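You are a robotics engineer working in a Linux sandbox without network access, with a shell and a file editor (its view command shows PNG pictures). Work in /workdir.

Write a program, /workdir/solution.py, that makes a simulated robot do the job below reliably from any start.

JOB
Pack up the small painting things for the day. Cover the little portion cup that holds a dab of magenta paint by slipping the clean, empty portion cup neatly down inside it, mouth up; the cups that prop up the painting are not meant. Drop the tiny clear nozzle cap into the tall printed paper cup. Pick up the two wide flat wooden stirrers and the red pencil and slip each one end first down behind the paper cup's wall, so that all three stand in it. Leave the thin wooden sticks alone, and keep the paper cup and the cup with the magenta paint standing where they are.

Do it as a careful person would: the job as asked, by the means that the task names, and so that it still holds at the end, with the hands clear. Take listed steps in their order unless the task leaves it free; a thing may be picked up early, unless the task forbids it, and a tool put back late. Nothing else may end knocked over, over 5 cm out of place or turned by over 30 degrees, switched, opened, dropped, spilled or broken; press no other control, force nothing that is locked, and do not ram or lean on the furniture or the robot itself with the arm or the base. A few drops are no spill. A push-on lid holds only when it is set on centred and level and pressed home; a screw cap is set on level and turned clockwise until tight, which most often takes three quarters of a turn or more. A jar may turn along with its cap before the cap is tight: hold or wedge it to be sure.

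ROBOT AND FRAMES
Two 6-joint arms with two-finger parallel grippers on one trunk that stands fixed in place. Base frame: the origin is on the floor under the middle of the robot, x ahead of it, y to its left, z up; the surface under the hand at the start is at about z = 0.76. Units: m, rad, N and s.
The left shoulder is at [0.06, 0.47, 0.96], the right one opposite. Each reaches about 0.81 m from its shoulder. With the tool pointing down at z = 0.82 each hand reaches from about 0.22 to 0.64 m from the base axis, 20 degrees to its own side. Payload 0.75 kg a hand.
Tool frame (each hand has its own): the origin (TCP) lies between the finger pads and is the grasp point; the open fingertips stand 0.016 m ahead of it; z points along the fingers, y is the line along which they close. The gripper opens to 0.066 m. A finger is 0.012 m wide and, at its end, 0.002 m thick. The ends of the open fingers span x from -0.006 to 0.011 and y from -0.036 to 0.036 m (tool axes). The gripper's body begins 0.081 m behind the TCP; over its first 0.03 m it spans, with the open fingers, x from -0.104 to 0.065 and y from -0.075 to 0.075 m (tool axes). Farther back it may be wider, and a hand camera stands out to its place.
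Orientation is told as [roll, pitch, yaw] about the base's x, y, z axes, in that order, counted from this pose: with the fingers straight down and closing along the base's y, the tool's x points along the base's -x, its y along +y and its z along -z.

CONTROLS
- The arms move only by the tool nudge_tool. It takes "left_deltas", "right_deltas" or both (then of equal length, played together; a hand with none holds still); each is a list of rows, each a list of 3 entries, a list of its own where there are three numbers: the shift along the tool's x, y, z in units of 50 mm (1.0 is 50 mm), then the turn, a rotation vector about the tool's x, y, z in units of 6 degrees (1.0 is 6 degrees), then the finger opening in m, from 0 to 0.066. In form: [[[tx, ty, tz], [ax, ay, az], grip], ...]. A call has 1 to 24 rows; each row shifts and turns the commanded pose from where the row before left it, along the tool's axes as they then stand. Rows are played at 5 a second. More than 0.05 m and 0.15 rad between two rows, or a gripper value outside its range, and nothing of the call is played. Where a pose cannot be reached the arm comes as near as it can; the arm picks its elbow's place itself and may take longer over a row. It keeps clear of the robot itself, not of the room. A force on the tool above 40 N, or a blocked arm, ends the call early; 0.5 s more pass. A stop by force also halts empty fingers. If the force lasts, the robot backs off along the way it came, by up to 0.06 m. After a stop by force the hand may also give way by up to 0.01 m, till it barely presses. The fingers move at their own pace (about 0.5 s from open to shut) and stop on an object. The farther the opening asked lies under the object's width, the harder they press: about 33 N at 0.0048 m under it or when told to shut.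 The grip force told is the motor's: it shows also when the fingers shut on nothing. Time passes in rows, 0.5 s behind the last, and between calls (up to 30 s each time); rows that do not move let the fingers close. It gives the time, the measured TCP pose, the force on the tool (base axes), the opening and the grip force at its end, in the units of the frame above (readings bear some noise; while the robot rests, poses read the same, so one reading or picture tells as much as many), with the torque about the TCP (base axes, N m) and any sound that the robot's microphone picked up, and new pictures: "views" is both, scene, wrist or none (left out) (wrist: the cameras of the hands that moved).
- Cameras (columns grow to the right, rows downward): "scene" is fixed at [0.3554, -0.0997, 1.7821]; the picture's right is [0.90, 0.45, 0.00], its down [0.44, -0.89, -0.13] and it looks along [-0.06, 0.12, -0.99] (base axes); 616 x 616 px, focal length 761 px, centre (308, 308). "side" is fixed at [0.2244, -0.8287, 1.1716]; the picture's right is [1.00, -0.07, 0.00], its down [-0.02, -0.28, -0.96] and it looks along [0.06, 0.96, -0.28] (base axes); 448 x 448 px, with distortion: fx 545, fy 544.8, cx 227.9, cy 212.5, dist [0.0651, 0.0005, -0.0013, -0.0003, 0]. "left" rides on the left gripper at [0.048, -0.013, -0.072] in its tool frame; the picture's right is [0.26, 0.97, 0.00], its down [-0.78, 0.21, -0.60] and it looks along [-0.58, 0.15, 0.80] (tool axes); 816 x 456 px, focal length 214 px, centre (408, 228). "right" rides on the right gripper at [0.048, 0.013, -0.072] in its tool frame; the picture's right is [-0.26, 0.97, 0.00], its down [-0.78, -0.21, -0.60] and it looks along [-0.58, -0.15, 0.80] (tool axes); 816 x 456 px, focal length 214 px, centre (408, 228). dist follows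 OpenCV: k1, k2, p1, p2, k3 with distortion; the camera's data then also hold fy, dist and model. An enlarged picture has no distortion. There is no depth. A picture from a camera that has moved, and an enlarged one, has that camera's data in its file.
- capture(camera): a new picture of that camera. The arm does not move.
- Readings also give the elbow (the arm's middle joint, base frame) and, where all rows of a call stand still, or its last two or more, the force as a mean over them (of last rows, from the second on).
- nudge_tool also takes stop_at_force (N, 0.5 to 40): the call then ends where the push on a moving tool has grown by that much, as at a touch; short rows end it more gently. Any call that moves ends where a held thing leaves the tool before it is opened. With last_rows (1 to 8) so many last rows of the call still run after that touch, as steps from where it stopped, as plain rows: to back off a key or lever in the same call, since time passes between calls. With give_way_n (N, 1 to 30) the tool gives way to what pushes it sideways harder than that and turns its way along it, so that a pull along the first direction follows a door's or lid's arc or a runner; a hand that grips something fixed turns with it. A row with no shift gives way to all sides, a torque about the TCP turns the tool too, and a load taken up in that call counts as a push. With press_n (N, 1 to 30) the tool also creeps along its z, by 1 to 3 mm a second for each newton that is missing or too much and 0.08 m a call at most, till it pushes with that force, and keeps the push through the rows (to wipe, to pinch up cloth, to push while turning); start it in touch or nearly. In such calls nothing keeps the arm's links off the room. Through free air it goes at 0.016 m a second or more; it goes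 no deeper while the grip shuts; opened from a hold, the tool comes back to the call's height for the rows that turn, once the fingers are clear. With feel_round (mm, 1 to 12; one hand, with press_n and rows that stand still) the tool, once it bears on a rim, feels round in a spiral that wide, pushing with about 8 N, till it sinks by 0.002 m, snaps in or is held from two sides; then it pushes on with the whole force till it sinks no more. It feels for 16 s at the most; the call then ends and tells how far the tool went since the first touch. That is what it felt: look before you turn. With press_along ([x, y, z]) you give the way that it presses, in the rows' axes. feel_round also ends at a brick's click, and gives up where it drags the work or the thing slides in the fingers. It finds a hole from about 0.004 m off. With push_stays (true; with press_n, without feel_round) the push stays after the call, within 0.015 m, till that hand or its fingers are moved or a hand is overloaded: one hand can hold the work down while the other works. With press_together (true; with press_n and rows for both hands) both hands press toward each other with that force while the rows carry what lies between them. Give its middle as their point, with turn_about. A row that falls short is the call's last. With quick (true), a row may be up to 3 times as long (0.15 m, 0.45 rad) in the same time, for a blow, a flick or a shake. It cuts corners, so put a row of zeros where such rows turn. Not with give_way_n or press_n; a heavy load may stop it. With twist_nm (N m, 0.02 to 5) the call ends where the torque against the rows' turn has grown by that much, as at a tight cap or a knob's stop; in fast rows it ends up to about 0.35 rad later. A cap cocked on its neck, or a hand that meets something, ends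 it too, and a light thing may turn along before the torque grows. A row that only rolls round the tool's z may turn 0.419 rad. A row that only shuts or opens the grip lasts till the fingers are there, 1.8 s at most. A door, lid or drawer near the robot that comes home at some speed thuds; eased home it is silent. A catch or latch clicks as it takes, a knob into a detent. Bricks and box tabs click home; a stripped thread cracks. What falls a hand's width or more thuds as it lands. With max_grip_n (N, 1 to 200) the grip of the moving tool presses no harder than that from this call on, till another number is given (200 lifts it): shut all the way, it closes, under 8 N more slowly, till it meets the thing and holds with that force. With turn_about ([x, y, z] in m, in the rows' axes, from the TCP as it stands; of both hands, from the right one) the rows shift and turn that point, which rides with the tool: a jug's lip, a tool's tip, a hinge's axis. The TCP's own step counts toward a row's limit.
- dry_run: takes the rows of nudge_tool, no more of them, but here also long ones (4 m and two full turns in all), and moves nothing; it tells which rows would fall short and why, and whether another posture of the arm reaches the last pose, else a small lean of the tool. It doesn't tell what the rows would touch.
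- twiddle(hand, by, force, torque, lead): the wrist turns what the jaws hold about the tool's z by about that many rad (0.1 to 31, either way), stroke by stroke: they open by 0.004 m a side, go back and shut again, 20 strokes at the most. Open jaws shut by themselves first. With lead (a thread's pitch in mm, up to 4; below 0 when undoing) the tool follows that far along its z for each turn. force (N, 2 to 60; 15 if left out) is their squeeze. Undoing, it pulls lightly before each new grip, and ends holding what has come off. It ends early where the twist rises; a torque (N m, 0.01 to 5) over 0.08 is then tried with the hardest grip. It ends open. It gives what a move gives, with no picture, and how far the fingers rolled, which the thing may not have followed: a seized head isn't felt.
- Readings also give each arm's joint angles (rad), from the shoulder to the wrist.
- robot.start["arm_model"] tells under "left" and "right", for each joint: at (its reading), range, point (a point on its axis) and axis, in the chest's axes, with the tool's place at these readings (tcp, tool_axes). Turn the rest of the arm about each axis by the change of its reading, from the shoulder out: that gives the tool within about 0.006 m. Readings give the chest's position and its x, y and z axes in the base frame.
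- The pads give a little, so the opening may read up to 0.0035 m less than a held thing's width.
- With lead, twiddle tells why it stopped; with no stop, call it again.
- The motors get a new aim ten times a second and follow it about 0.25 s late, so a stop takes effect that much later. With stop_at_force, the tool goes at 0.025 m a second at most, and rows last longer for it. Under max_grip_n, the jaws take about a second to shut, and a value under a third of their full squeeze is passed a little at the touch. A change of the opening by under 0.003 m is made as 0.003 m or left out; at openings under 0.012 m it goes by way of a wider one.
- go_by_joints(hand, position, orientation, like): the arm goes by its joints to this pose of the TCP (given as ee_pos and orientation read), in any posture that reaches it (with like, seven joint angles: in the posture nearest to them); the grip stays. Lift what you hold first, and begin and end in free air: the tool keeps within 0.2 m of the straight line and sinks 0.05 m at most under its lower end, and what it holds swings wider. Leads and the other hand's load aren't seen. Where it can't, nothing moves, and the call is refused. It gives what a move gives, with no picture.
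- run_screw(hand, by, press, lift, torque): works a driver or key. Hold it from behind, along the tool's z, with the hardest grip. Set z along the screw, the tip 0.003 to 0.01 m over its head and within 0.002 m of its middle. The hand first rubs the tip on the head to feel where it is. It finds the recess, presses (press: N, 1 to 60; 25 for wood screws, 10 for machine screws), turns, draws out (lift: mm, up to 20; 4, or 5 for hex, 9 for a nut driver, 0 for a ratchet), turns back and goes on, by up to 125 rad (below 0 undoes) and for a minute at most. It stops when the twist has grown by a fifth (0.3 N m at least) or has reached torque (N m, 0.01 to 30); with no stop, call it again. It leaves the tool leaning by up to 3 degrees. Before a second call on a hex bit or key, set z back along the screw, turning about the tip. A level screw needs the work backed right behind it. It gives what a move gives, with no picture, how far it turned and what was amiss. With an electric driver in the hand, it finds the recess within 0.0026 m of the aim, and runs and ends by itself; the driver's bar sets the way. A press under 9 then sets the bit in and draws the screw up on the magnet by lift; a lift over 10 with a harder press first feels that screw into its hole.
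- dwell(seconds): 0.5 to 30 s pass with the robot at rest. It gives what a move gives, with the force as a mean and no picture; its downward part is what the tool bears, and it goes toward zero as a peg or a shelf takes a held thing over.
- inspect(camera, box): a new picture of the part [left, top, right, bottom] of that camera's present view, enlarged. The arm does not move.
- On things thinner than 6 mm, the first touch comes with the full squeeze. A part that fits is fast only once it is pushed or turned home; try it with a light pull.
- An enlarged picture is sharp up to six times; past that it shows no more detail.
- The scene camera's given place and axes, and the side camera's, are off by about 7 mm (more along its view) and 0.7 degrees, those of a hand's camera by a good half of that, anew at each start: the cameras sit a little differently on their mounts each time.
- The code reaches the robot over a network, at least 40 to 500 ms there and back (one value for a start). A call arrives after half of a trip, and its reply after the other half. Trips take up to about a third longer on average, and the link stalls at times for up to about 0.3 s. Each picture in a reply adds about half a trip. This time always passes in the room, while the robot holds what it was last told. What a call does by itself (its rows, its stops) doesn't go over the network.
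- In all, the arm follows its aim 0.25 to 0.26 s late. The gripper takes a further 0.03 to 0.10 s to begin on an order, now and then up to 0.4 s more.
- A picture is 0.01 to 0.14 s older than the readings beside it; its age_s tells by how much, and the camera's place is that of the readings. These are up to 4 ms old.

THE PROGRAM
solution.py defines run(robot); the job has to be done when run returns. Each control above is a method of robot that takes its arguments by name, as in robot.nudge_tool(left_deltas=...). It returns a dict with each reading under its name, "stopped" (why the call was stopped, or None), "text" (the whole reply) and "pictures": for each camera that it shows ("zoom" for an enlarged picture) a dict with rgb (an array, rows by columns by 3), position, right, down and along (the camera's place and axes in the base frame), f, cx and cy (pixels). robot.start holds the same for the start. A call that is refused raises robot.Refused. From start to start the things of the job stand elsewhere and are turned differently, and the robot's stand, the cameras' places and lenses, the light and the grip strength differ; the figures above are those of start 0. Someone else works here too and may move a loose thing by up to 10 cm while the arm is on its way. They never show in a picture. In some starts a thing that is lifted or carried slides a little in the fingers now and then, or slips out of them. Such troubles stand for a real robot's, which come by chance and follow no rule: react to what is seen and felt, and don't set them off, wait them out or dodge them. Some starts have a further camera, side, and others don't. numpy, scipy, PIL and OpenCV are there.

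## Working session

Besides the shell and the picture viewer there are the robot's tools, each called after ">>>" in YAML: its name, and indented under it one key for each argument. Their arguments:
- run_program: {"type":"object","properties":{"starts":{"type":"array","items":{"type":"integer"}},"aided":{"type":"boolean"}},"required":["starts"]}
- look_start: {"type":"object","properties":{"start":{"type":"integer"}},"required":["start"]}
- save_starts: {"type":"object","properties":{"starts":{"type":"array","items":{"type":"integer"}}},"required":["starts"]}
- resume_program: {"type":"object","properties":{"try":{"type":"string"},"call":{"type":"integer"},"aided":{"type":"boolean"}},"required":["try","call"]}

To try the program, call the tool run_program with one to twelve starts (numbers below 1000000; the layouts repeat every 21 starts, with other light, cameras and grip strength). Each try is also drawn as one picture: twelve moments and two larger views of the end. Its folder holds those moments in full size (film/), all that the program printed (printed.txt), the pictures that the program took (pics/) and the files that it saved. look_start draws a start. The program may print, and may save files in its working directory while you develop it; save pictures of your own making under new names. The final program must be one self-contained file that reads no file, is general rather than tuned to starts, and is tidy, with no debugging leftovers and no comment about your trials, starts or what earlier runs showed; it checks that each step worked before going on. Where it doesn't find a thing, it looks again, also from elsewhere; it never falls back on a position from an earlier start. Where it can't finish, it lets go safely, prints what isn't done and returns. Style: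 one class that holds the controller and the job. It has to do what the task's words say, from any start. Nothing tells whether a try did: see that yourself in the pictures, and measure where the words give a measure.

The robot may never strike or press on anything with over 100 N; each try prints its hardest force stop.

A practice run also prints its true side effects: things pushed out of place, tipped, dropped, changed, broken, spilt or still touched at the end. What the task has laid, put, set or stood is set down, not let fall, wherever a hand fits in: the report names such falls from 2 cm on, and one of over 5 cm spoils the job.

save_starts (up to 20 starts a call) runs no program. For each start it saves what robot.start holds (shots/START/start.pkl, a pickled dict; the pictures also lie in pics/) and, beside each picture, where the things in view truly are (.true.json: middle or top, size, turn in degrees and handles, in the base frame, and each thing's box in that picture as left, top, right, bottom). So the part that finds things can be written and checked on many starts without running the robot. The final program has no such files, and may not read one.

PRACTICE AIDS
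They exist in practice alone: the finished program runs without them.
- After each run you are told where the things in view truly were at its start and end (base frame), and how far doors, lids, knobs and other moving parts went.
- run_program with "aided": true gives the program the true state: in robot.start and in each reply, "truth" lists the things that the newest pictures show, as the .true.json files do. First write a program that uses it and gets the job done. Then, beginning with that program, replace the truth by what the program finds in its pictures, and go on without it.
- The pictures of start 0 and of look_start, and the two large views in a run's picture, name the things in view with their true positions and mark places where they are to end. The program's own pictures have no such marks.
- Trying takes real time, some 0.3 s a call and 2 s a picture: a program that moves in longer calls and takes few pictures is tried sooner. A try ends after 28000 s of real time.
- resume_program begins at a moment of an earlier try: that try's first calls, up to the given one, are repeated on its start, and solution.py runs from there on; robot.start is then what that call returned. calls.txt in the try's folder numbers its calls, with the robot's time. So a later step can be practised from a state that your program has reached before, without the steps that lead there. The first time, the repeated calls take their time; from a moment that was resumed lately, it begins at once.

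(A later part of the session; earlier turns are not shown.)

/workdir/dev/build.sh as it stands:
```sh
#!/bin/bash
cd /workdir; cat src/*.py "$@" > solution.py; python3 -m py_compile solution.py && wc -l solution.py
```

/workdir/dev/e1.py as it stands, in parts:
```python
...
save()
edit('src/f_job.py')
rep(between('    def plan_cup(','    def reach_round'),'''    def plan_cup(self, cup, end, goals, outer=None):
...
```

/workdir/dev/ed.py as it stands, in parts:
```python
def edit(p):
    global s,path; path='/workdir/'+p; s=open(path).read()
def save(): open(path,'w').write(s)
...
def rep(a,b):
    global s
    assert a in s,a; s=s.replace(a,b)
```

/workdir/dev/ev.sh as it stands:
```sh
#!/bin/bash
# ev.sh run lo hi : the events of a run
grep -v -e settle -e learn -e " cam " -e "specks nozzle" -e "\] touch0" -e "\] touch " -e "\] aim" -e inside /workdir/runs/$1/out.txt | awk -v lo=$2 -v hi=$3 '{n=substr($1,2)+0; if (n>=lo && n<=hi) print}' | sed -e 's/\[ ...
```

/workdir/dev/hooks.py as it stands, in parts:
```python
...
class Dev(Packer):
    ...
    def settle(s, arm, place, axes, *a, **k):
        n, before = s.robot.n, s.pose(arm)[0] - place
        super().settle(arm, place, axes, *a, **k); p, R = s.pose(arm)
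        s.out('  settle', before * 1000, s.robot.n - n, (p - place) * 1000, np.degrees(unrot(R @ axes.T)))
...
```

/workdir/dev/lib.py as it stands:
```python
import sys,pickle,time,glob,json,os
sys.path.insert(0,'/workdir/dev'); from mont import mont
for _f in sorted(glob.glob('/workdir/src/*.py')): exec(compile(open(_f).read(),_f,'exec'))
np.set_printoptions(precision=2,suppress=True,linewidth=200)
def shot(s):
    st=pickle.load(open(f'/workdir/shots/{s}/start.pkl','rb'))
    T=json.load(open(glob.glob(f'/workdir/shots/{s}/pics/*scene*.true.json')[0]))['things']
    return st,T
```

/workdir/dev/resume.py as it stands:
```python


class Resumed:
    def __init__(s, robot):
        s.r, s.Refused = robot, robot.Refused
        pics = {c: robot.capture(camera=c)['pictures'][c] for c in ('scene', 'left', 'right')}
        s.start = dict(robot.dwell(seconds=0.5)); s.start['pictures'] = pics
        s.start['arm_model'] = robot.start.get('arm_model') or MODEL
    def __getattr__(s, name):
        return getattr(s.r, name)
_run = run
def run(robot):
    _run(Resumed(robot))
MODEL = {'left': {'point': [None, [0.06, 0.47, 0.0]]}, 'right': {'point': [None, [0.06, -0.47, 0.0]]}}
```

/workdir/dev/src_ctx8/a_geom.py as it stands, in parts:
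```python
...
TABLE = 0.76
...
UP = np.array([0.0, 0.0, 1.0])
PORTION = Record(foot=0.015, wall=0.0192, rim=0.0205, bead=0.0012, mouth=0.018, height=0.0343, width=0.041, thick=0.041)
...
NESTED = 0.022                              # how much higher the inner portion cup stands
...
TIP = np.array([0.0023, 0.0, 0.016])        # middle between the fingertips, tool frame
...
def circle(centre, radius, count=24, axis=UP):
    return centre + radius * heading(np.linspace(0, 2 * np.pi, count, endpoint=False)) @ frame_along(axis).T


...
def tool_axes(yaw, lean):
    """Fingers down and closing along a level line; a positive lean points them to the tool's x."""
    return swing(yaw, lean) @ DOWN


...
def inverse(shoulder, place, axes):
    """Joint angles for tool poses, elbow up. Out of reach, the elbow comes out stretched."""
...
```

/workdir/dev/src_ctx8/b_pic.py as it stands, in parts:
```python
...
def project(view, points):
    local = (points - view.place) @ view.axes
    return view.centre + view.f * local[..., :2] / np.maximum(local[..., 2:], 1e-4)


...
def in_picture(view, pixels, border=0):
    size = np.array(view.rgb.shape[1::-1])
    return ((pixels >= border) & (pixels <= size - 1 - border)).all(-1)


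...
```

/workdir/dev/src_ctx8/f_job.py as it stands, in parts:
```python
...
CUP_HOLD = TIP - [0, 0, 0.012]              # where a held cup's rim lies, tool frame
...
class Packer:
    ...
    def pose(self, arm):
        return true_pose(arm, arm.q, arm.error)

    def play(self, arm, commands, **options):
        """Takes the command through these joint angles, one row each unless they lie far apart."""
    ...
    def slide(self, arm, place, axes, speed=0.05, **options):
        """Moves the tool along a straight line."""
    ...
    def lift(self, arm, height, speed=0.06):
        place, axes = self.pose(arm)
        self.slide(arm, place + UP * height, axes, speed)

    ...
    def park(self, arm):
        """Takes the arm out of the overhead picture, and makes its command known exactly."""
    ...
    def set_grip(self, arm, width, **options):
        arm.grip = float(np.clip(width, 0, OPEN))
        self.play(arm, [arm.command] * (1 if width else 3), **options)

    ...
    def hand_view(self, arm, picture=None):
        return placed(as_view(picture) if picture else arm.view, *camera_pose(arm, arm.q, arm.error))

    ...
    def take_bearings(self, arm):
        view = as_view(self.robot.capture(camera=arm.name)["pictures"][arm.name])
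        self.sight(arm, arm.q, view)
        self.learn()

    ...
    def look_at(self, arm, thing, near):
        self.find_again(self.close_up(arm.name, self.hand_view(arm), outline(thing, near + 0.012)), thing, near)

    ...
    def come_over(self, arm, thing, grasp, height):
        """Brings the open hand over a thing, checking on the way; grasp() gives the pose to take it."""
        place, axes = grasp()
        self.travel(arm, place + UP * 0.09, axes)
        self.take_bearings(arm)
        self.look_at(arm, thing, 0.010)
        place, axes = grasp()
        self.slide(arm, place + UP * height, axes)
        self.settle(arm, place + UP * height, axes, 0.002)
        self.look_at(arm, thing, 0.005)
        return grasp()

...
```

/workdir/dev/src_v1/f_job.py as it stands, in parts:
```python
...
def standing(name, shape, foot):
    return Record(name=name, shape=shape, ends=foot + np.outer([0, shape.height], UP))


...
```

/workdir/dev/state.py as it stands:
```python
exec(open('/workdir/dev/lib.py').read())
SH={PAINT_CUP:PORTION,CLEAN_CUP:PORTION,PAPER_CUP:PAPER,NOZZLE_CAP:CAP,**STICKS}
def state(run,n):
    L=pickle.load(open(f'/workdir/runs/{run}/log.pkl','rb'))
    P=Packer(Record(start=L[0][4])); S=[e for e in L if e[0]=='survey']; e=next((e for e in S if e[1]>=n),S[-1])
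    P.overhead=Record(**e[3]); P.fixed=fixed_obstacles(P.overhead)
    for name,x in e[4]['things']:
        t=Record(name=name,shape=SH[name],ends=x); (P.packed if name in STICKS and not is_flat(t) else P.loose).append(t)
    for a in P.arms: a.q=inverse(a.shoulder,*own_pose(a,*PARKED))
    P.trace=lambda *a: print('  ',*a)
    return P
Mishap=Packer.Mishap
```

```bash
cd /workdir; dev/ev.sh 030_start66 0 80; cat dev/zooms.py; cat dev/surv.py
```

```text
[4] survey 43 er cup[513 -58] an cup[565 -3] paint[420 58] tirrer[425 130] tirrer[499 191] pencil[ 486 -170] le cap[364 -7] | packed 4.5
[40] survey 47 er cup[522 -61] an cup[575 -6] paint[431 54] tirrer[436 125] tirrer[509 187] pencil[ 498 -174] le cap[376 -12] | packed 4.5
[40] plan -1.993 left [ 0.26 -0.72 -0.64] 0.0 [ 0. -0.77 -0.64]
[40] plan -2.038 left [ 0.32 -0.65 -0.69] 0.324 [ 0.72 0.07 -0.69]
[45] find_again clean cup 0.491 
[45] MISHAP the clean cup is not where it was
[52] survey 48 er cup[522 -61] an cup[575 -6] paint[431 54] tirrer[436 125] tirrer[509 187] pencil[ 498 -174] le cap[376 -12] | packed 4.3
[52] plan -2.284 left [ 0.26 -0.72 -0.64] 0.0 [ 0.75 -0.13 -0.64]
[52] plan -2.386 left [ 0.32 -0.65 -0.69] 0.324 [ 0.72 0.07 -0.69]
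[52] MISHAP no hand can get at the clean cup
[54] survey 52 er cup[522 -61] an cup[575 -6] paint[431 54] tirrer[436 125] tirrer[509 187] pencil[ 498 -174] le cap[376 -12] | packed 5.0
[54] plan -2.283 left [ 0.26 -0.72 -0.64] 0.0 [ 0.75 -0.13 -0.64]
[54] plan -2.385 left [ 0.32 -0.65 -0.69] 0.324 [ 0.72 0.07 -0.69]
[54] MISHAP no hand can get at the clean cup
[56] survey 43 er cup[522 -61] an cup[575 -6] paint[431 54] tirrer[436 125] tirrer[509 187] pencil[ 498 -174] le cap[376 -12] | packed 4.2
[56] plan -2.283 left [ 0.26 -0.72 -0.64] 0.0 [ 0.75 -0.13 -0.64]
[56] plan -2.385 left [ 0.32 -0.65 -0.69] 0.324 [ 0.72 0.07 -0.69]
[56] MISHAP no hand can get at the clean cup
[58] survey 49 er cup[522 -61] an cup[575 -7] paint[431 54] tirrer[436 125] tirrer[509 187] pencil[ 498 -174] le cap[376 -12] | packed 4.2
[58] plan -2.283 left [ 0.26 -0.72 -0.64] 0.0 [ 0.75 -0.13 -0.64]
[58] plan -2.385 left [ 0.32 -0.65 -0.69] 0.324 [ 0.72 0.07 -0.69]
[58] MISHAP no hand can get at the clean cup
[60] survey 50 er cup[522 -61] an cup[575 -6] paint[431 54] tirrer[436 125] tirrer[509 187] pencil[ 498 -174] le cap[376 -12] | packed 3.8
[60] plan -2.284 left [ 0.26 -0.72 -0.64] 0.0 [ 0.75 -0.13 -0.64]
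[60] plan -2.387 left [ 0.32 -0.65 -0.69] 0.324 [ 0.72 0.07 -0.69]
[60] MISHAP no hand can get at the clean cup
[62] survey 46 er cup[522 -61] an cup[575 -6] paint[431 54] tirrer[436 125] tirrer[509 187] pencil[ 498 -174] le cap[376 -12] | packed 4.6
[62] plan -0.182 right [ 0.08 0.04 -1. ] [ 0.47 0.17 -0.87]
[67] find_again nozzle cap 0.519 
[69] find_again nozzle cap 0.435 
[71] taken right [372.69 -12.03 781.55] w 14.3 F [ -6.8 -10.6 5.6] 3.5
[75] find_again paper cup 0.462 
[77] in right [528.47 -59.52 871.59] w 14.3 F [2.9 4.5 5.3] 3.6
import sys,pickle,cv2,numpy as np
sys.path.insert(0,'/workdir/dev'); from mont import mont
# zooms.py cols width run:n,n ...   (pictures of those calls)
ims=[]
for a in sys.argv[3:]:
    run,ns=a.split(':'); ns=list(map(int,ns.split(',')))
    for kind,n,name,kw,r in pickle.load(open(f'/workdir/runs/{run}/log.pkl','rb')):
        if kind=='call' and n in ns:
            for p in r.get('pictures',{}).values():
                im=p['rgb'][...,::-1].copy(); h,w=im.shape[:2]; im=cv2.resize(im[:,(w-h)//2:(w+h)//2],(456,456)); cv2.putText(im,f'{run[9:]}:{n}',(5,30),0,1,(0,255,0),2); ims.append(im)
mont(ims,int(sys.argv[1]),'/workdir/dev/v.png',int(sys.argv[2]) or None)
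exec(open('/workdir/dev/lib.py').read())
# surv.py cols width run:n,n  -> overhead picture of the survey that ended at/after call n, things drawn
ims=[]
for a in sys.argv[3:]:
    run,ns=a.split(':'); S=[e for e in pickle.load(open(f'/workdir/runs/{run}/log.pkl','rb')) if e[0]=='survey']
    for n in map(int,ns.split(',')):
        e=next((e for e in S if e[1]>=n),S[-1]); v=Record(**e[3])
        g=np.stack(np.meshgrid(np.arange(0.66,0.16,-0.0008),np.arange(0.28,-0.30,-0.0008),[TABLE],indexing='ij'),-1)[:,:,0]
        im=sample(v,v.rgb,g)[0][...,::-1].copy()
        for name,ends in e[4]['things']:
            p=cast(v,project(v,ends),TABLE); px=np.round(np.c_[(0.28-p[:,1]),(0.66-p[:,0])]/0.0008).astype(int)
            cv2.line(im,tuple(px[0].tolist()),tuple(px[1].tolist()),(255,0,0),1); cv2.circle(im,tuple(px[1].tolist()),3,(255,0,0),1)
        cv2.putText(im,f'{run[9:]}:{e[1]}',(5,30),0,1,(0,255,0),2); ims.append(im)
mont(ims,int(sys.argv[1]),'/workdir/dev/v.png',int(sys.argv[2]) or None)
```

```bash
cd /workdir; python3 dev/surv.py 1 700 030_start66:40 && cp dev/v.png dev/v2.png; python3 dev/zooms.py 2 456 030_start66:44,45; cat src/c_find.py | head -150
```

```text
# ---------------------------------------------------------------------------- finding things

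def grid_round(centre, half, step):
    steps = step * np.arange(-round(half / step), round(half / step) + 1)
    return centre + np.stack(np.meshgrid(steps, steps, [0.0], indexing="ij"), -1)[:, :, 0]


def log_grey(view):
    return np.log(view.rgb.mean(2, dtype=np.float32) + 10)


def edge_field(view, grid, faint):
    """The direction of rising brightness over a level grid, as complex numbers up to size one."""
    grey, seen = sample(view, log_grey(view), grid)
    grey = blur(grey, 0.7)
    slope = (cv2.Sobel(grey, -1, 0, 1) + 1j * cv2.Sobel(grey, -1, 1, 0)) / 8
    return slope / np.hypot(abs(slope), faint) * seen


def ring_score(field, radius, signed):
    """For each cell, the share of a ring round it that runs along an edge; radius is in cells."""
    steps = np.arange(-int(radius) - 2, int(radius) + 3)
    offset = steps[:, None] + 1j * steps
    weight = np.maximum(1 - abs(abs(offset) - radius), 0)
    power = 1 if signed else 2
    kernel, field = weight / weight.sum() * np.exp(1j * power * np.angle(offset)), field ** power
    return sum(cv2.filter2D(part(field).astype(np.float32), -1, part(kernel), borderType=cv2.BORDER_CONSTANT)
               for part in (np.real, np.imag))


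def peaks(score, apart, least):
    """The cells of the local maxima, best first."""
    cells = np.argwhere((score == ndimage.maximum_filter(score, 2 * apart + 1)) & (score > least))
    return [tuple(cell) for cell in cells[np.argsort(-score[tuple(cells.T)])]]


def mean_colour(view, points):
    return sample(view, view.rgb.astype(np.float32), points[None])[0][0].mean(0)


def darkness(view, foot, shape):
    """How much darker a cup at this foot would be inside than at its rim."""
    top = foot + UP * shape.height
    floor = at_height(foot, TABLE + 0.005)
    inside = np.vstack([circle(floor, 0.3 * shape.foot), circle(top, 0.3 * shape.foot)])
    rim = circle(top, (shape.rim + shape.mouth) / 2)
    return float(np.log(mean_colour(view, rim).mean() / max(mean_colour(view, inside).mean(), 1)))


def mouth_score(view, grid, shape, faint, scales):
    """How well a rim of this shape fits at each cell of the grid, for each of some scales."""
    step = grid[1, 0, 0] - grid[0, 0, 0]
    field = edge_field(view, grid, faint)
    radius = shape.mouth if shape is PORTION else shape.rim
    return np.array([ring_score(field, radius * k / step, signed=shape is PORTION) for k in scales])


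def find_cups(view, shape):
    """Rough feet of what looks like standing cups of this shape, best first."""
    grid = grid_round(WORKPLACE + UP * shape.height, WORK_HALF, 0.001)
    score = mouth_score(view, grid, shape, 0.01, (0.98, 1, 1.02)).max(0)
    found = []
    for cell in peaks(score, 20, 0.8 if shape is PORTION else 0.3)[:10]:
        foot = at_height(grid[cell], TABLE)
        found.append((score[cell] + (shape is PAPER) * 0.3 * darkness(view, foot, shape), foot))
    return [foot for score, foot in sorted(found, key=lambda f: -f[0]) if score > 0.6]


def crest(grid, score, near):
    """The middle of the highest crest within this distance of the grid's centre, and its score."""
    centre = grid[len(grid) // 2, len(grid) // 2]
    score = score * (np.linalg.norm(grid - centre, axis=-1) <= near)
    top = grid[np.unravel_index(score.argmax(), score.shape)[-2:]]
    weight = np.maximum(score - 0.9 * score.max(), 1e-9) * (np.linalg.norm(grid - top, axis=-1) < 0.002)
    weight = weight.reshape(-1, *grid.shape[:2]).sum(0)
    return (grid * weight[..., None]).sum((0, 1)) / weight.sum(), float(score.max())


def fit_cup(view, foot, shape, near):
    """The exact foot of a cup that stands near this one, and how well its rim shows."""
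    grid = grid_round(foot + UP * shape.height, shape.rim * 1.1 + near, shape.rim / 70)
    top, score = crest(grid, mouth_score(view, grid, shape, 0.012, np.arange(0.94, 1.061, 0.015)), near)
    return at_height(top, foot[2]), score


def shows_paint(view, foot):
    """Whether the floor of a portion cup looks more magenta than the table."""
    red, yellow = np.moveaxis(tints(view), -1, 0)
    floor = np.vstack([circle(foot + UP * 0.006, radius) for radius in (0.004, 0.008, 0.012)])
    return np.percentile(sample(view, red - yellow, floor[None])[0], 75) > 0.09


def find_specks(view, hidden):
    """Places on the table where sharp edges of several directions meet, best first."""
    grid = grid_round(WORKPLACE + UP * 0.005, WORK_HALF, 0.001)
    grey = log_grey(view)
    fine = blur(grey, 0.6) - blur(grey, 1.4)
    slope = cv2.Sobel(fine, -1, 1, 0) + 1j * cv2.Sobel(fine, -1, 0, 1)
    field = (slope / np.hypot(abs(slope), 0.07)) ** 2 * ~hidden
    parts, seen = sample(view, np.dstack([abs(field), field.real, field.imag]).astype(np.float32), grid)
    close, wide = (part[..., 0] - np.hypot(part[..., 1], part[..., 2]) for part in (blur(parts, 5), blur(parts, 14)))
    table = cv2.medianBlur(np.uint8(brightness(view) > 0.65), 7).astype(np.float32)
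    score = (close - wide) * seen * (sample(view, table, grid)[0] > 0.5)
    return [at_height(grid[cell], TABLE) for cell in peaks(score, 15, 0.01)]


def find_changes(view, earlier, hidden):
    """Places on the table where a fixed camera shows edges that an earlier picture lacks, best first."""
    grid = grid_round(WORKPLACE + UP * 0.015, WORK_HALF, 0.002)
    now, before = (blur(grey, 0.7) - blur(grey, 2.0) for grey in (log_grey(view), log_grey(earlier)))
    fresh = np.minimum(abs(now), abs(now - before))
    fresh, seen = sample(view, np.clip(fresh - 0.005, 0, 0.02) * ~hidden, grid)
    return [at_height(grid[cell], TABLE) for cell in peaks(blur(fresh * seen, 7), 10, 0.0005)]


def tints(view):
    """Red over green and green over blue, as logarithms, with the table's own tint taken off."""
    log = np.log(view.rgb.astype(np.float32) + 10)
    tint = log[..., :2] - log[..., 1:]
    bright = (brightness(view) > 0.75) & (view.rgb.max(2) < 253)
    return tint - np.median(tint[bright], 0) if bright.any() else tint


def stick_colour(view, shape):
    """How far each pixel has the stick's colour, from 0 to 1."""
    red, yellow = np.moveaxis(tints(view), -1, 0)
    if shape is PENCIL:
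        return np.clip((red - 1.5 * np.maximum(yellow - 0.1, 0) - 0.06) / 0.16, 0, 1)
    return np.clip((yellow - 0.06) / 0.16, 0, 1) * np.clip((0.6 - red) / 0.2, 0, 1) * (brightness(view) > 0.5)


def stick_image(view, hidden, shape, grid):
    """Over a grid: 0.5 where the stick's colour shows, -0.5 where not, 0 where nothing does."""
    colour, seen = sample(view, blur(stick_colour(view, shape), 0.6), grid)
    seen &= sample(view, hidden.astype(np.float32), grid)[0] < 0.5
    return ((colour - 0.5) * seen).astype(np.float32)


def find_sticks(view, hidden, shape):
    """Rough ends of the sticks of this shape that lie on the table, best first."""
    step = 0.002
    grid = grid_round(WORKPLACE + UP * shape.thick / 2, WORK_HALF, step)
    image = stick_image(view, hidden, shape, grid)
    offsets = grid_round(np.zeros(3), shape.length / 2 + 0.012, step)
    angles, scores = np.radians(np.arange(0, 180, 2.0)), []
    for angle in angles:
        along, across = (abs(offsets @ heading(angle + turn)) for turn in (0, np.pi / 2))
        inner = (along < shape.painted / 2) & (across < shape.width / 2 - 0.001)
        outer = (along < shape.painted / 2 + 0.008) & (across < shape.width / 2 + 0.007)
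        outer &= (along > shape.painted / 2 + 0.002) | (across > shape.width / 2 + 0.002)
```

View /workdir/dev/v.png

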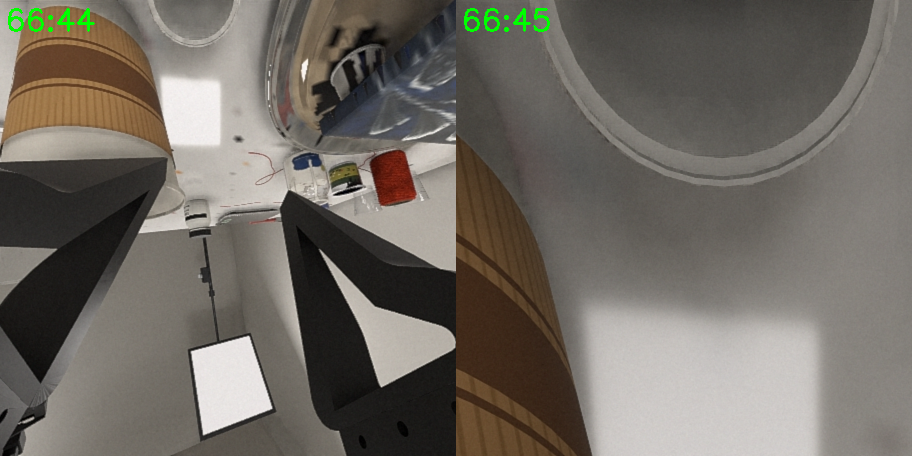

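View /workdir/dev/v2.png

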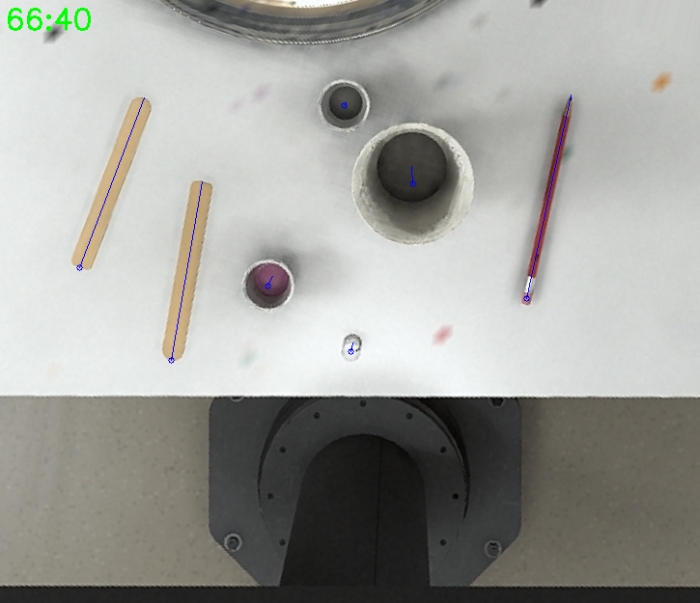

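```bash
cd /workdir; cat src/b_pic.py; cat dev/ed.py
```

```text
# ---------------------------------------------------------------------------- pictures

def as_view(picture):
    u, _, vt = np.linalg.svd(np.array([picture["right"], picture["down"], picture["along"]], float).T)
    return Record(rgb=picture["rgb"], place=np.array(picture["position"], float), axes=u @ vt,
                  f=picture["f"], centre=np.array([picture["cx"], picture["cy"]]) - 0.5)


def placed(view, place, axes):
    return Record(**{**vars(view), "place": place, "axes": axes})


def shifted(view, error):
    return placed(view, view.place + error[:3], rot(error[3:]) @ view.axes)


def project(view, points):
    local = (points - view.place) @ view.axes
    return view.centre + view.f * local[..., :2] / np.maximum(local[..., 2:], 1e-4)


def rays(view, pixels):
    local = (np.asarray(pixels, float) - view.centre) / view.f
    return np.concatenate([local, np.ones_like(local[..., :1])], -1) @ view.axes.T


def cast(view, pixels, z):
    """The points at height z that these pixels show."""
    ray = rays(view, pixels)
    return view.place + ray * ((z - view.place[2]) / np.minimum(ray[..., 2], -1e-6))[..., None]


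def pixels_per_mm(view, point):
    return view.f * 0.001 / max((point - view.place) @ view.axes[:, 2], 0.03)


def in_picture(view, pixels, border=0):
    size = np.array(view.rgb.shape[1::-1])
    return ((pixels >= border) & (pixels <= size - 1 - border)).all(-1)


def sample(view, image, points):
    """The image's values at a two-dimensional array of points, and which of them it shows."""
    pixels = np.clip(project(view, points), -1e4, 1e4).astype(np.float32)
    values = cv2.remap(image, pixels[..., 0], pixels[..., 1], cv2.INTER_LINEAR,
                       borderMode=cv2.BORDER_REPLICATE)
    return values, in_picture(view, pixels)


def blur(image, sigma):
    return cv2.GaussianBlur(image, (0, 0), sigma)


def grow(mask, size):
    return cv2.dilate(mask.astype(np.uint8), np.ones((2 * size + 1,) * 2, np.uint8)) > 0


def brightness(view):
    """The brightest channel, as a share of the table's."""
    value = blur(view.rgb.max(2).astype(np.float32), 0.7)
    return value / np.percentile(value, 80)


def dark_parts(view, level=0.5):
    """Mask of the large dark areas: the robot, the floor and the painting on its tray."""
    _, labels, stats, _ = cv2.connectedComponentsWithStats((brightness(view) < level).astype(np.uint8))
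    large = (stats[:, cv2.CC_STAT_AREA] > 1500)[labels] & (labels > 0)
    return ~grow(~grow(large, 9), 6)


def hull_mask(view, bodies):
    """Mask of what these convex bodies, each given by points, cover in the picture."""
    mask = np.zeros(view.rgb.shape[:2], np.uint8)
    for points in bodies:
        ahead = points[(points - view.place) @ view.axes[:, 2] > 0.01]
        if len(ahead) > 2:
            pixels = np.clip(project(view, ahead), -8000, 8000).astype(np.int32)
            cv2.fillConvexPoly(mask, cv2.convexHull(pixels), 1)
    return mask > 0


def edit(p):
    global s,path; path='/workdir/'+p; s=open(path).read()
def save(): open(path,'w').write(s)
def between(a,b=None):
    i=s.index(a); return s[i:s.index(b,i)] if b else s[i:]
def rep(a,b):
    global s
    assert a in s,a; s=s.replace(a,b)
```

```bash
cd /workdir; python3 - <<'E'
exec(open('dev/ed.py').read())
edit('src/f_job.py')
rep('''        self.take_bearings(arm)
        self.look_at(arm, thing, 0.010)
''','''        self.take_bearings(arm)
        if in_picture(arm.view, project(self.hand_view(arm), thing.ends), 45).any():
            self.look_at(arm, thing, 0.010)
''')
save()
E
python3 - <<'E'
exec(open('/workdir/dev/state.py').read())
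# where do things show in the hand picture at the first look, by lean?
P=state('030_start66',40); arm=P.arms[0]
for lean in range(-50,51,10):
    axes=tool_axes(0.,np.radians(lean)); cup=standing('c',PORTION,np.array([0.45,0.2,TABLE]))
    for h in (0.09,0.035):
        place=cup.ends[1]-axes@CUP_HOLD+UP*h
        arm.q=inverse(arm.shoulder,place,axes); v=P.hand_view(arm)
        px=project(v,cup.ends); rim=project(v,circle(cup.ends[1],0.0205))
        print(lean,h,np.round(px).tolist(),in_picture(v,px,45),in_picture(v,rim).mean())
E
```

```text
-50 0.09 [[459.0, -53.0], [446.0, 15.0]] [False False] 0.5833333333333334
-50 0.035 [[437.0, 58.0], [422.0, 132.0]] [ True  True] 1.0
-40 0.09 [[443.0, 2.0], [435.0, 48.0]] [False  True] 0.875
-40 0.035 [[429.0, 80.0], [419.0, 139.0]] [ True  True] 1.0
-30 0.09 [[431.0, 44.0], [426.0, 77.0]] [False  True] 1.0
-30 0.035 [[423.0, 100.0], [415.0, 148.0]] [ True  True] 1.0
-20 0.09 [[421.0, 79.0], [419.0, 103.0]] [ True  True] 1.0
-20 0.035 [[417.0, 120.0], [412.0, 157.0]] [ True  True] 1.0
-10 0.09 [[414.0, 109.0], [412.0, 126.0]] [ True  True] 1.0
-10 0.035 [[411.0, 139.0], [409.0, 167.0]] [ True  True] 1.0
0 0.09 [[407.0, 136.0], [407.0, 147.0]] [ True  True] 1.0
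0 0.035 [[406.0, 156.0], [406.0, 177.0]] [ True  True] 1.0
10 0.09 [[401.0, 160.0], [402.0, 168.0]] [ True  True] 1.0
10 0.035 [[402.0, 173.0], [403.0, 187.0]] [ True  True] 1.0
20 0.09 [[396.0, 183.0], [397.0, 187.0]] [ True  True] 1.0
20 0.035 [[398.0, 190.0], [401.0, 198.0]] [ True  True] 1.0
30 0.09 [[391.0, 205.0], [393.0, 206.0]] [ True  True] 1.0
30 0.035 [[394.0, 206.0], [398.0, 208.0]] [ True  True] 1.0
40 0.09 [[386.0, 226.0], [389.0, 224.0]] [ True  True] 1.0
40 0.035 [[391.0, 223.0], [396.0, 219.0]] [ True  True] 1.0
50 0.09 [[377.0, 254.0], [380.0, 250.0]] [ True  True] 1.0
50 0.035 [[384.0, 244.0], [389.0, 236.0]] [ True  True] 1.0
```

```bash
cd /workdir; dev/build.sh dev/hooks.py dev/resume.py
```

```text
1971 solution.py
```

>>> resume_program:
  try: "028_start66"
  call: 52

```text
start 66: the program ran to its end; ended at 626 s after 260 calls; force stops 0; side effects: none; picture: runs/031_start66/film.png
truly, at the start (base frame, m): clean portion cup middle [0.5, 0.05, 0.777], turned -90.0 degrees; clean portion cup middle [0.428, 0.055, 0.777], turned 123.0 degrees; nozzle cap middle [0.374, -0.011, 0.775], turned -110.0 degrees; paper cup middle [0.52, -0.06, 0.816], turned -90.0 degrees; wide stirrer middle [0.506, 0.188, 0.761], turned -21.0 degrees; wide stirrer middle [0.433, 0.126, 0.761], turned 170.0 degrees; pencil middle [0.491, -0.172, 0.764], turned -12.0 degrees
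truly, at the end (base frame, m): clean portion cup middle [0.427, 0.056, 0.799], turned -8.0 degrees; clean portion cup middle [0.427, 0.056, 0.777], turned 123.0 degrees; nozzle cap middle [0.518, -0.06, 0.772], turned -68.0 degrees; paper cup middle [0.52, -0.06, 0.816], turned -90.0 degrees; wide stirrer middle [0.502, -0.037, 0.838], turned -52.0 degrees; wide stirrer middle [0.503, -0.033, 0.839], turned 114.0 degrees; pencil middle [0.513, -0.093, 0.85], turned 85.0 degrees; lid middle [0.65, -0.45, 0.842], turned -90.0 degrees
```

```bash
cd /workdir; dev/ev.sh 031_start66 40 120
```

```text
[40] survey 43 er cup[521 -59] an cup[573 -4] paint[429 56] tirrer[434 127] tirrer[507 189] pencil[ 497 -172] le cap[374 -10] | packed 4.4
[40] plan -1.979 left [ 0.26 -0.72 -0.64] 0.0 [ 0. -0.77 -0.64]
[40] plan -2.023 left [ 0.32 -0.65 -0.69] 0.324 [ 0.72 0.07 -0.69]
[47] find_again clean cup 0.985 
[53] taken left [572.59 -3.93 799.77] w 40.5 F [-5.3 5.4 4.7] 5.1
[57] turned left [369.74 241.09 840.85] w 40.5 F [ 1.1 -2. 5.2] 5.1
[60] stood left [367.4 241.33 798.94] w 64.3 F [ 0.7 -0.9 0.9] 0.1
[67] survey 43 er cup[521 -59] paint[429 55] an cup[371 243] tirrer[434 126] tirrer[507 188] pencil[ 496 -172] le cap[374 -10] | packed 3.5
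[67] plan -0.021 left [ 0.03 -0.17 -0.98] 0.0 [ 0.06 -0.16 -0.98]
[71] find_again clean cup 0.991 
[73] find_again clean cup 0.99 
[75] taken left [371.21 243.26 796.52] w 39.4 F [ 4.9 -1.5 4.5] 2.8
[80] find_again cup with the paint 0.859 
[104] lower left [428.78 55.97 820.01] w 39.4 F [ 1.4 -3.8 5.2] 2.8
[108] find_again clean cup 0.575 
[114] survey 46 er cup[521 -60] tirrer[435 126] tirrer[507 188] pencil[ 497 -172] le cap[375 -10] | packed cup int 3.1
[114] plan -0.188 right [ 0.08 0.04 -1. ] [ 0.47 0.17 -0.87]
[119] find_again nozzle cap 0.545 
```

View /workdir/runs/031_start66/film.png

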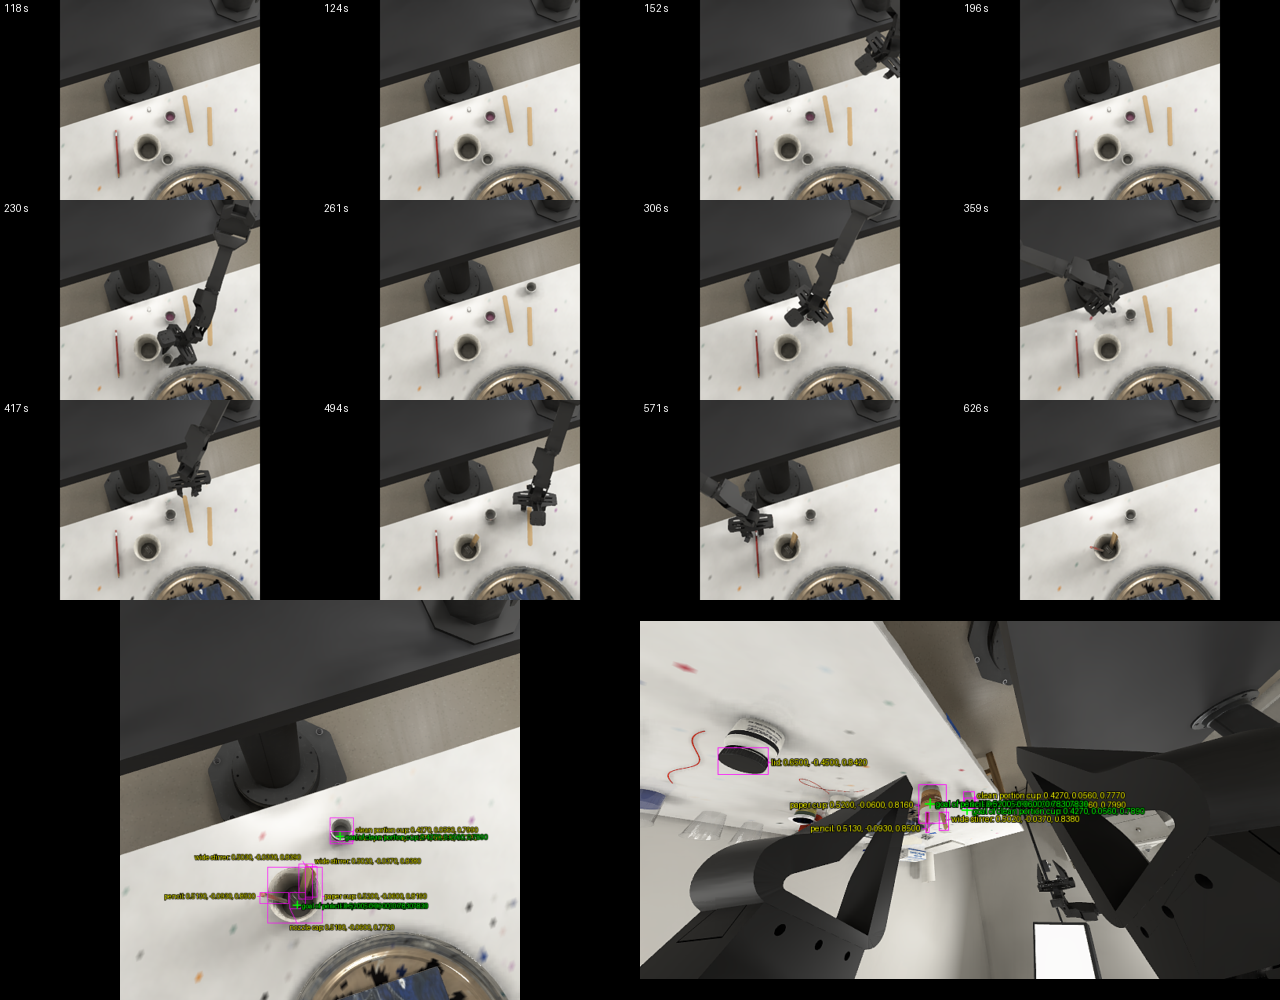

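```bash
cd /workdir; ls runs | awk -F_ '{print $1}' | uniq -c | tr '\n' ' '; echo; ls runs/001* runs/031_start66; for f in dev/e1.py dev/e2.py dev/e3.py dev/e4.py; do echo "== $f"; head -50 $f; done; grep -n "NESTED" dev/src_v1/*.py | head -20
```

```text
      3 015       4 016       8 017      12 018       3 019       2 020       2 021       1 022       6 023       3 024       2 025      12 026      12 027      12 028      12 029       1 030       1 031 
runs/031_start66:
calls.txt
film
film.png
log.pkl
out.txt
pics
printed.txt
solution.py
== dev/e1.py
exec(open('/workdir/dev/ed.py').read())
edit('src/e_plan.py')
rep(between('        [[-0.032, 0.032, 0.0, 0.076','\n\ndef hand_corners'),'''        [[-0.032, 0.032, -1, 0.076, -0.075], [-0.032, 0.032, -1, 0.076, -0.110]],           # their rail
        [[0.030, 0.066, -1, 0.026, -0.063], [0.030, 0.066, -1, 0.026, -0.095]],             # cameras
        [[-0.105, -0.03, -1, 0.024, -0.081], [-0.122, -0.03, -1, 0.024, -0.142]],
        [[-0.045, 0.045, -1, 0.045, -0.110], [-0.045, 0.045, -1, 0.045, -0.240]]])          # wrist
''')
rep('''load stay from the points and the table.

''','''load stay from the points and the table; below 0, how deep in.

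''')
rep('''        x0, x1, y0, y1, z0 = (a + share * (b - a) for a, b in zip(front, back))
        square = (x - np.clip(x, x0, x1)) ** 2 + (y - np.clip(y, y0, y1)) ** 2 + (z - z0) ** 2
        gap = np.minimum(gap, np.sqrt(square.min(1, initial=1)))
''','''        x0, x1, y0, y1 = (a + share * (b - a) for a, b in zip(front[:4], back))
        beyond = np.array([np.maximum(x0 - x, x - x1), np.maximum(y0 - y, y - y1), np.maximum(back[4] - z, z - front[4])])
        apart = np.sqrt((np.maximum(beyond, 0) ** 2).sum(0)) + np.minimum(beyond.max(0), 0)
        gap = np.minimum(gap, apart.min(1, initial=1))
''')
rep('''    return heights[(np.minimum(gaps, 0.025) * np.cumprod(fit)).argmax()]''','''    return heights[np.where(np.cumprod(fit), np.minimum(gaps, 0.025), -1).argmax()]''')
rep(between('def grasps(','def cap_drops'),'''def grasps(arm, spot, frame, hold, width, points, slants=(0.0,)):
    """Ways to bring the point hold of the tool down to a spot, by lean and by yaw in a frame.

    A slant tilts the line along which the fingers close.
    """
    tilts = np.array(list(product(np.radians(np.arange(-50, 51, 5.0)), slants)))
    yaws, leans, slants = np.broadcast_arrays(np.radians(np.arange(-180, 180, 10.0)), tilts[:, :1], tilts[:, 1:])
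    axes = frame @ tool_axes(yaws.ravel(), leans.ravel()) @ rot(np.outer(slants, [1, 0, 0]))
    marks = rate(arm, above(spot - axes @ hold, [0, 0.04, 0.09]), axes, width, points)
    return Record(yaws=yaws, leans=leans, axes=axes.reshape(*yaws.shape, 3, 3), marks=marks.reshape(yaws.shape))


''')
save()
edit('src/f_job.py')
rep(between('    def plan_cup(','    def reach_round'),'''    def plan_cup(self, cup, end, goals, outer=None):
        """The best way to take the clean cup by this end and set it on one of the goals.

        To set it into an outer cup, the fingers close level, and the hand leans so that its camera
        sees that cup past the load.
        """
        frame = frame_along(cup.ends[end] - cup.ends[1 - end])
        picking_points = self.obstacles(cup, outer if is_stacked(cup) else None)
        slants = [0.0] if outer else np.radians([-25, -12, 0, 12, 25])
        plans = []
        for arm in self.arms:
            pick = grasps(arm, cup.ends[end], frame, CUP_HOLD, CUP_OPENING, picking_points, slants)
            blind = 4 * np.maximum(pick.leans - 0.05, 0) if outer else 0
            picking = pick.marks - 0.6 * pick.leans ** 2 - blind - 2 * pick.axes[..., 2, 1] ** 2
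== dev/e2.py
def px(pic,P):
    d=np.array(P)-pic['position']; z=d@pic['along']
    return pic['cx']+pic['f']*(d@pic['right'])/z, pic['cy']+pic['f']*(d@pic['down'])/z
def run(robot):
    d=Dev(robot)
    rng=np.random.default_rng(1)
    try:
        d.go('right',[0.25,-0.42,1.05],rpy(0,0,0),tag='park')
        d.go('left',[0.25,0.42,1.05],rpy(0,0,0),tag='park')
        r=d.cap('scene','scene'); sc=r['pictures']['scene']
        for a in(0,308):
            for b in(0,308): d.zoom('scene',[a,b,a+308,b+308],'tile')
        for t in r['truth']:
            if t['name'] in('clean portion cup','nozzle cap','paper cup'):
                u,v=px(sc,t['centre']); d.zoom('scene',[u-52,v-52,u+52,v+52],'obj')
        for h,sg in(('left',1),('right',-1)):
            d.go(h,[0.36,sg*0.2,0.98],tag='via')
            for g in(0.066,0.045,0.025,0.0):
                d.go(h,grip=g,tag='grip',views='wrist',still=2)
            d.zoom(h,[286,110,530,246],'gripzoom')
            d.go(h,grip=0.066,tag='open')
            d.zoom(h,[286,110,530,246],'gripzoom')
            for i in range(22):
                p=[rng.uniform(0.32,0.48),sg*rng.uniform(-0.06,0.2),rng.uniform(0.92,0.98)]
                yaw=rng.uniform(-1.3,1.3); tilt=rng.uniform(-0.1,0.6) if i%3 else 0
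                R=rpy(0,0,yaw)@Rot.from_rotvec([0,tilt,0]).as_matrix()
                d.go(h,p,R,tag='cal',views='wrist',still=1)
            d.go(h,[0.25,sg*0.42,1.05],rpy(0,0,0),tag='park')
    finally: d.save()
== dev/e3.py
def px(pic,P):
    d=np.array(P)-pic['position']; z=d@pic['along']
    return pic['cx']+pic['f']*(d@pic['right'])/z, pic['cy']+pic['f']*(d@pic['down'])/z
def run(robot):
    d=Dev(robot); rng=np.random.default_rng(0)
    try:
        d.jump('left',[0.25,0.42,1.05],rpy(0,0,0))
        sd=robot.start['pictures']['side']
        if abs(sd['position'][1]+0.8287)<0.001:
          for yaw,g in((0,0.066),(np.pi/2,0.066),(np.pi/2,0.016)):
            d.grip['right']=g
            R=rpy(0,0,yaw); P=[0.26,-0.2,0.93]
            d.jump('right',P,R); d.servo('right',P,R,2)
            u,v=px(sd,np.array(P)+[0,0,0.08]); d.zoom('side',[u-110,v-110,u+110,v+110],'outline')
        d.jump('right',[0.25,-0.42,1.05],rpy(0,0,0))
        for P,R in(([0.40,0.2,0.9],rpy(0,0,0)),([0.47,0.03,0.93],rpy(0,0,-0.8)@rot([0,-0.4,0])),([0.33,0.22,0.85],rpy(0,0,0.2)@rot([0,-0.4,0]))):
            d.jump('left',P,R)
            for k in range(14):
                d.servo('left',np.array(P)+rng.normal(size=3)*[0.002,0.002,0.002]*(5 if k%4==0 else 1),R,3)
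    finally: d.save()
== dev/e4.py
def run(robot):
    d=Dev(robot); rng=np.random.default_rng(0)
    try:
        d.jump('left',[0.25,0.42,1.05],rpy(0,0,0)); d.jump('right',[0.25,-0.42,1.05],rpy(0,0,0))
        for h,sg in(('left',1),('right',-1)):
          for P,yaw,t in(([0.30,0.30,0.86],0,0),([0.40,0.27,0.88],0.8,0),([0.47,0.03,0.97],-0.8,0.4),([0.36,0.02,0.96],0.5,0),([0.45,-0.02,0.99],-0.8,0.8)):
            P=np.array(P)*[1,sg,1]; R=rpy(0,0,yaw*sg)@rot([0,-t,0])
            d.jump(h,P,R); q0=ik(d.S[h],P,R); q0[1]-=0.025
            for k in range(3):
                s=rng.choice([-1,1],6); s[1]=1 if k%2 else -1
                for sgn in(1,-1):
                    q=q0+sgn*s*np.array([12,35,22,12,18,18])*1e-3
                    d.play(h,[(q+d.qc[h])/2,q,q],'big')
                    q=q+sgn*s*0.004
                    d.play(h,[q]*3,'small')
          d.jump(h,[0.25,sg*0.42,1.05],rpy(0,0,0))
    finally: d.save()
dev/src_v1/f_job.py:9:NESTED = 0.022                              # how much higher the inner cup stands
dev/src_v1/f_job.py:319:            placing = upright_grasps(arm, painted.ends[1] + UP * NESTED, CUP_HOLD, OPEN, self.obstacles(clean, painted))[2]
dev/src_v1/f_job.py:343:        for height, slack in ((0.005, 0.0007), (NESTED + 0.0025 - PORTION.height, 0.0015)):ls: cannot access 'runs/001*': No such file or directory
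```

```bash
cd /workdir; python3 - <<'E'
import json,glob
f=sorted(glob.glob('shots/0/pics/*scene*.true.json')+glob.glob('shots/0/*scene*.true.json'))
print(f)
print(json.dumps(json.load(open(f[0])))[:3000])
E
```

```text
['shots/0/pics/000_scene.true.json']
{"time_s": 0.0, "things": [{"name": "clean portion cup", "centre": [0.395, 0.032, 0.777], "size": [0.042, 0.04, 0.035], "yaw": 85.0, "tilt": 0, "foot_top_z": [0.76, 0.795], "box": [364, 317, 397, 350]}, {"name": "clean portion cup", "centre": [0.289, 0.059, 0.777], "size": [0.042, 0.04, 0.035], "yaw": -141.0, "tilt": 0, "foot_top_z": [0.76, 0.795], "box": [300, 263, 333, 295]}, {"name": "nozzle cap", "centre": [0.334, -0.04, 0.775], "size": [0.016, 0.015, 0.029], "yaw": 0.0, "tilt": 0, "foot_top_z": [0.76, 0.789], "box": [307, 357, 319, 369]}, {"name": "paper cup", "centre": [0.425, -0.057, 0.816], "size": [0.09, 0.088, 0.112], "yaw": 87.0, "tilt": 0, "foot_top_z": [0.76, 0.872], "box": [341, 368, 415, 445]}, {"name": "wide stirrer", "centre": [0.405, 0.16, 0.761], "size": [0.15, 0.018, 0.002], "yaw": -177.0, "tilt": 0, "foot_top_z": [0.76, 0.762], "box": [392, 238, 480, 282]}, {"name": "wide stirrer", "centre": [0.332, 0.117, 0.761], "size": [0.15, 0.018, 0.002], "yaw": -3.0, "tilt": 0, "foot_top_z": [0.76, 0.762], "box": [314, 228, 414, 289]}, {"name": "pencil", "centre": [0.391, -0.196, 0.764], "size": [0.172, 0.008, 0.008], "yaw": -132.0, "tilt": 0, "foot_top_z": [0.76, 0.768], "box": [234, 464, 361, 517]}, {"name": "small riser cup", "centre": [0.629, 0.103, 0.78], "size": [0.042, 0.04, 0.035], "yaw": -90.0, "tilt": 180, "foot_top_z": [0.762, 0.797], "box": [545, 354, 553, 370]}, {"name": "small riser cup", "centre": [0.626, -0.045, 0.78], "size": [0.042, 0.04, 0.035], "yaw": -90.0, "tilt": 180, "foot_top_z":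 [0.762, 0.797], "box": [496, 453, 505, 468]}]}
```

```bash
cd /workdir; cat > dev/press.py <<'E'


class Press(Dev):
    def tell(s, tag, arm):
        r = s.robot.capture(camera='scene')
        print(tag, np.round(s.pose(arm)[0] * 1000, 1), np.round(s.reply[arm.name + '_ft_force'], 1), [(t['centre'], t['tilt'], t['yaw'], t['foot_top_z']) for t in r.get('truth', []) if 'portion' in t['name']])
    def slip_cup_in(s, arm, axes, painted):
        super().slip_cup_in(arm, axes, painted)
        s.lift(arm, 0.03)
        top = painted.ends[1] + UP * NESTED
        s.tell('nested', arm)
        s.set_grip(arm, 0.030)
        place = top - axes @ TIP
        s.slide(arm, place + UP * 0.01, axes); s.settle(arm, place + UP * 0.01, axes, 0.001)
        s.slide(arm, place - UP * 0.002, axes, 0.02)
        for n in (2, 5, 10, 20):
            s.play(arm, [arm.command] * 15, press_n=n, press_along=(-UP @ axes).tolist())
            s.tell(f'press {n}', arm)
            s.robot.inspect(camera=arm.name, box=[308, 120, 508, 260])
        s.lift(arm, 0.08)
        s.park(arm)
        s.tell('after', arm)
        raise SystemError('end of test')
def run(robot):
    d = Press(robot)
    try: d.run()
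    except Exception: print(traceback.format_exc()[-300:])
    finally: pickle.dump(d.log, open('log.pkl', 'wb'))
E
dev/build.sh dev/hooks.py dev/press.py
```

```text
1985 solution.py
```

>>> run_program:
  starts: [0]
  aided: true

```text
start 0: the program ran to its end; ended at 173 s after 92 calls; force stops 0; side effects: none; picture: runs/032_start0/film.png
truly, at the start (base frame, m): clean portion cup middle [0.395, 0.032, 0.777], turned 85.0 degrees; clean portion cup middle [0.289, 0.059, 0.777], turned -141.0 degrees; nozzle cap middle [0.334, -0.04, 0.775], turned 0.0 degrees; paper cup middle [0.425, -0.057, 0.816], turned 87.0 degrees; wide stirrer middle [0.405, 0.16, 0.761], turned -177.0 degrees; wide stirrer middle [0.332, 0.117, 0.761], turned -3.0 degrees; pencil middle [0.391, -0.196, 0.764], turned -132.0 degrees; small riser cup middle [0.629, 0.103, 0.78], turned -90.0 degrees; small riser cup middle [0.626, -0.045, 0.78], turned -90.0 degrees
truly, at the end (base frame, m): clean portion cup middle [0.293, 0.051, 0.799], turned 84.0 degrees; clean portion cup middle [0.294, 0.05, 0.777], turned -140.0 degrees; nozzle cap middle [0.334, -0.04, 0.775], turned 0.0 degrees; paper cup middle [0.425, -0.057, 0.816], turned 87.0 degrees; wide stirrer middle [0.405, 0.16, 0.761], turned -177.0 degrees; wide stirrer middle [0.332, 0.117, 0.761], turned -3.0 degrees; pencil middle [0.391, -0.196, 0.764], turned -132.0 degrees; lid middle [0.55, -0.45, 0.842], turned -90.0 degrees; black paint tub middle [0.55, -0.45, 0.803], turned -90.0 degrees
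nested [292.8  62.4 874.2] [-1.   0.7 -9.1] [([0.289, 0.059, 0.799], 1, 84.0, [0.781, 0.817]), ([0.29, 0.06, 0.777], 0, -141.0, [0.76, 0.795])]
press 2 [294.4  62.2 832.7] [-1.5  0.9  6.9] [([0.29, 0.059, 0.799], 1, 84.0, [0.781, 0.817]), ([0.29, 0.059, 0.777], 0, -141.0, [0.76, 0.795])]
press 5 [294.7  61.7 832.5] [ 1.  -0.1 11. ] [([0.29, 0.058, 0.799], 0, 84.0, [0.781, 0.816]), ([0.29, 0.058, 0.777], 0, -141.0, [0.76, 0.795])]
press 10 [295.5  59.9 832.4] [ 0.9  0.2 14.6] [([0.291, 0.056, 0.799], 1, 84.0, [0.781, 0.816]), ([0.291, 0.056, 0.777], 0, -141.0, [0.76, 0.795])]
press 20 [297.5  56.1 831.8] [-1.4  4.2 23.6] [([0.293, 0.052, 0.798], 1, 84.0, [0.78, 0.816]), ([0.293, 0.051, 0.777], 0, -140.0, [0.76, 0.795])]
after [ 248.1  421.  1046.1] [-4.6 -3.3 -8.1] [([0.293, 0.051, 0.799], 1, 84.0, [0.781, 0.817]), ([0.294, 0.05, 0.777], 0, -140.0, [0.76, 0.795])]
, in attempt
    self.nest_cup()
    ~~~~~~~~~~~~~^^
  File "solution.py", line 1632, in nest_cup
    self.slip_cup_in(arm, plan.axes, painted)
    ~~~~~~~~~~~~~~~~^^^^^^^^^^^^^^^^^^^^^^^^^
  File "solution.py", line 1980, in slip_cup_in
    raise SystemError('end of test')
SystemError: end of test
```

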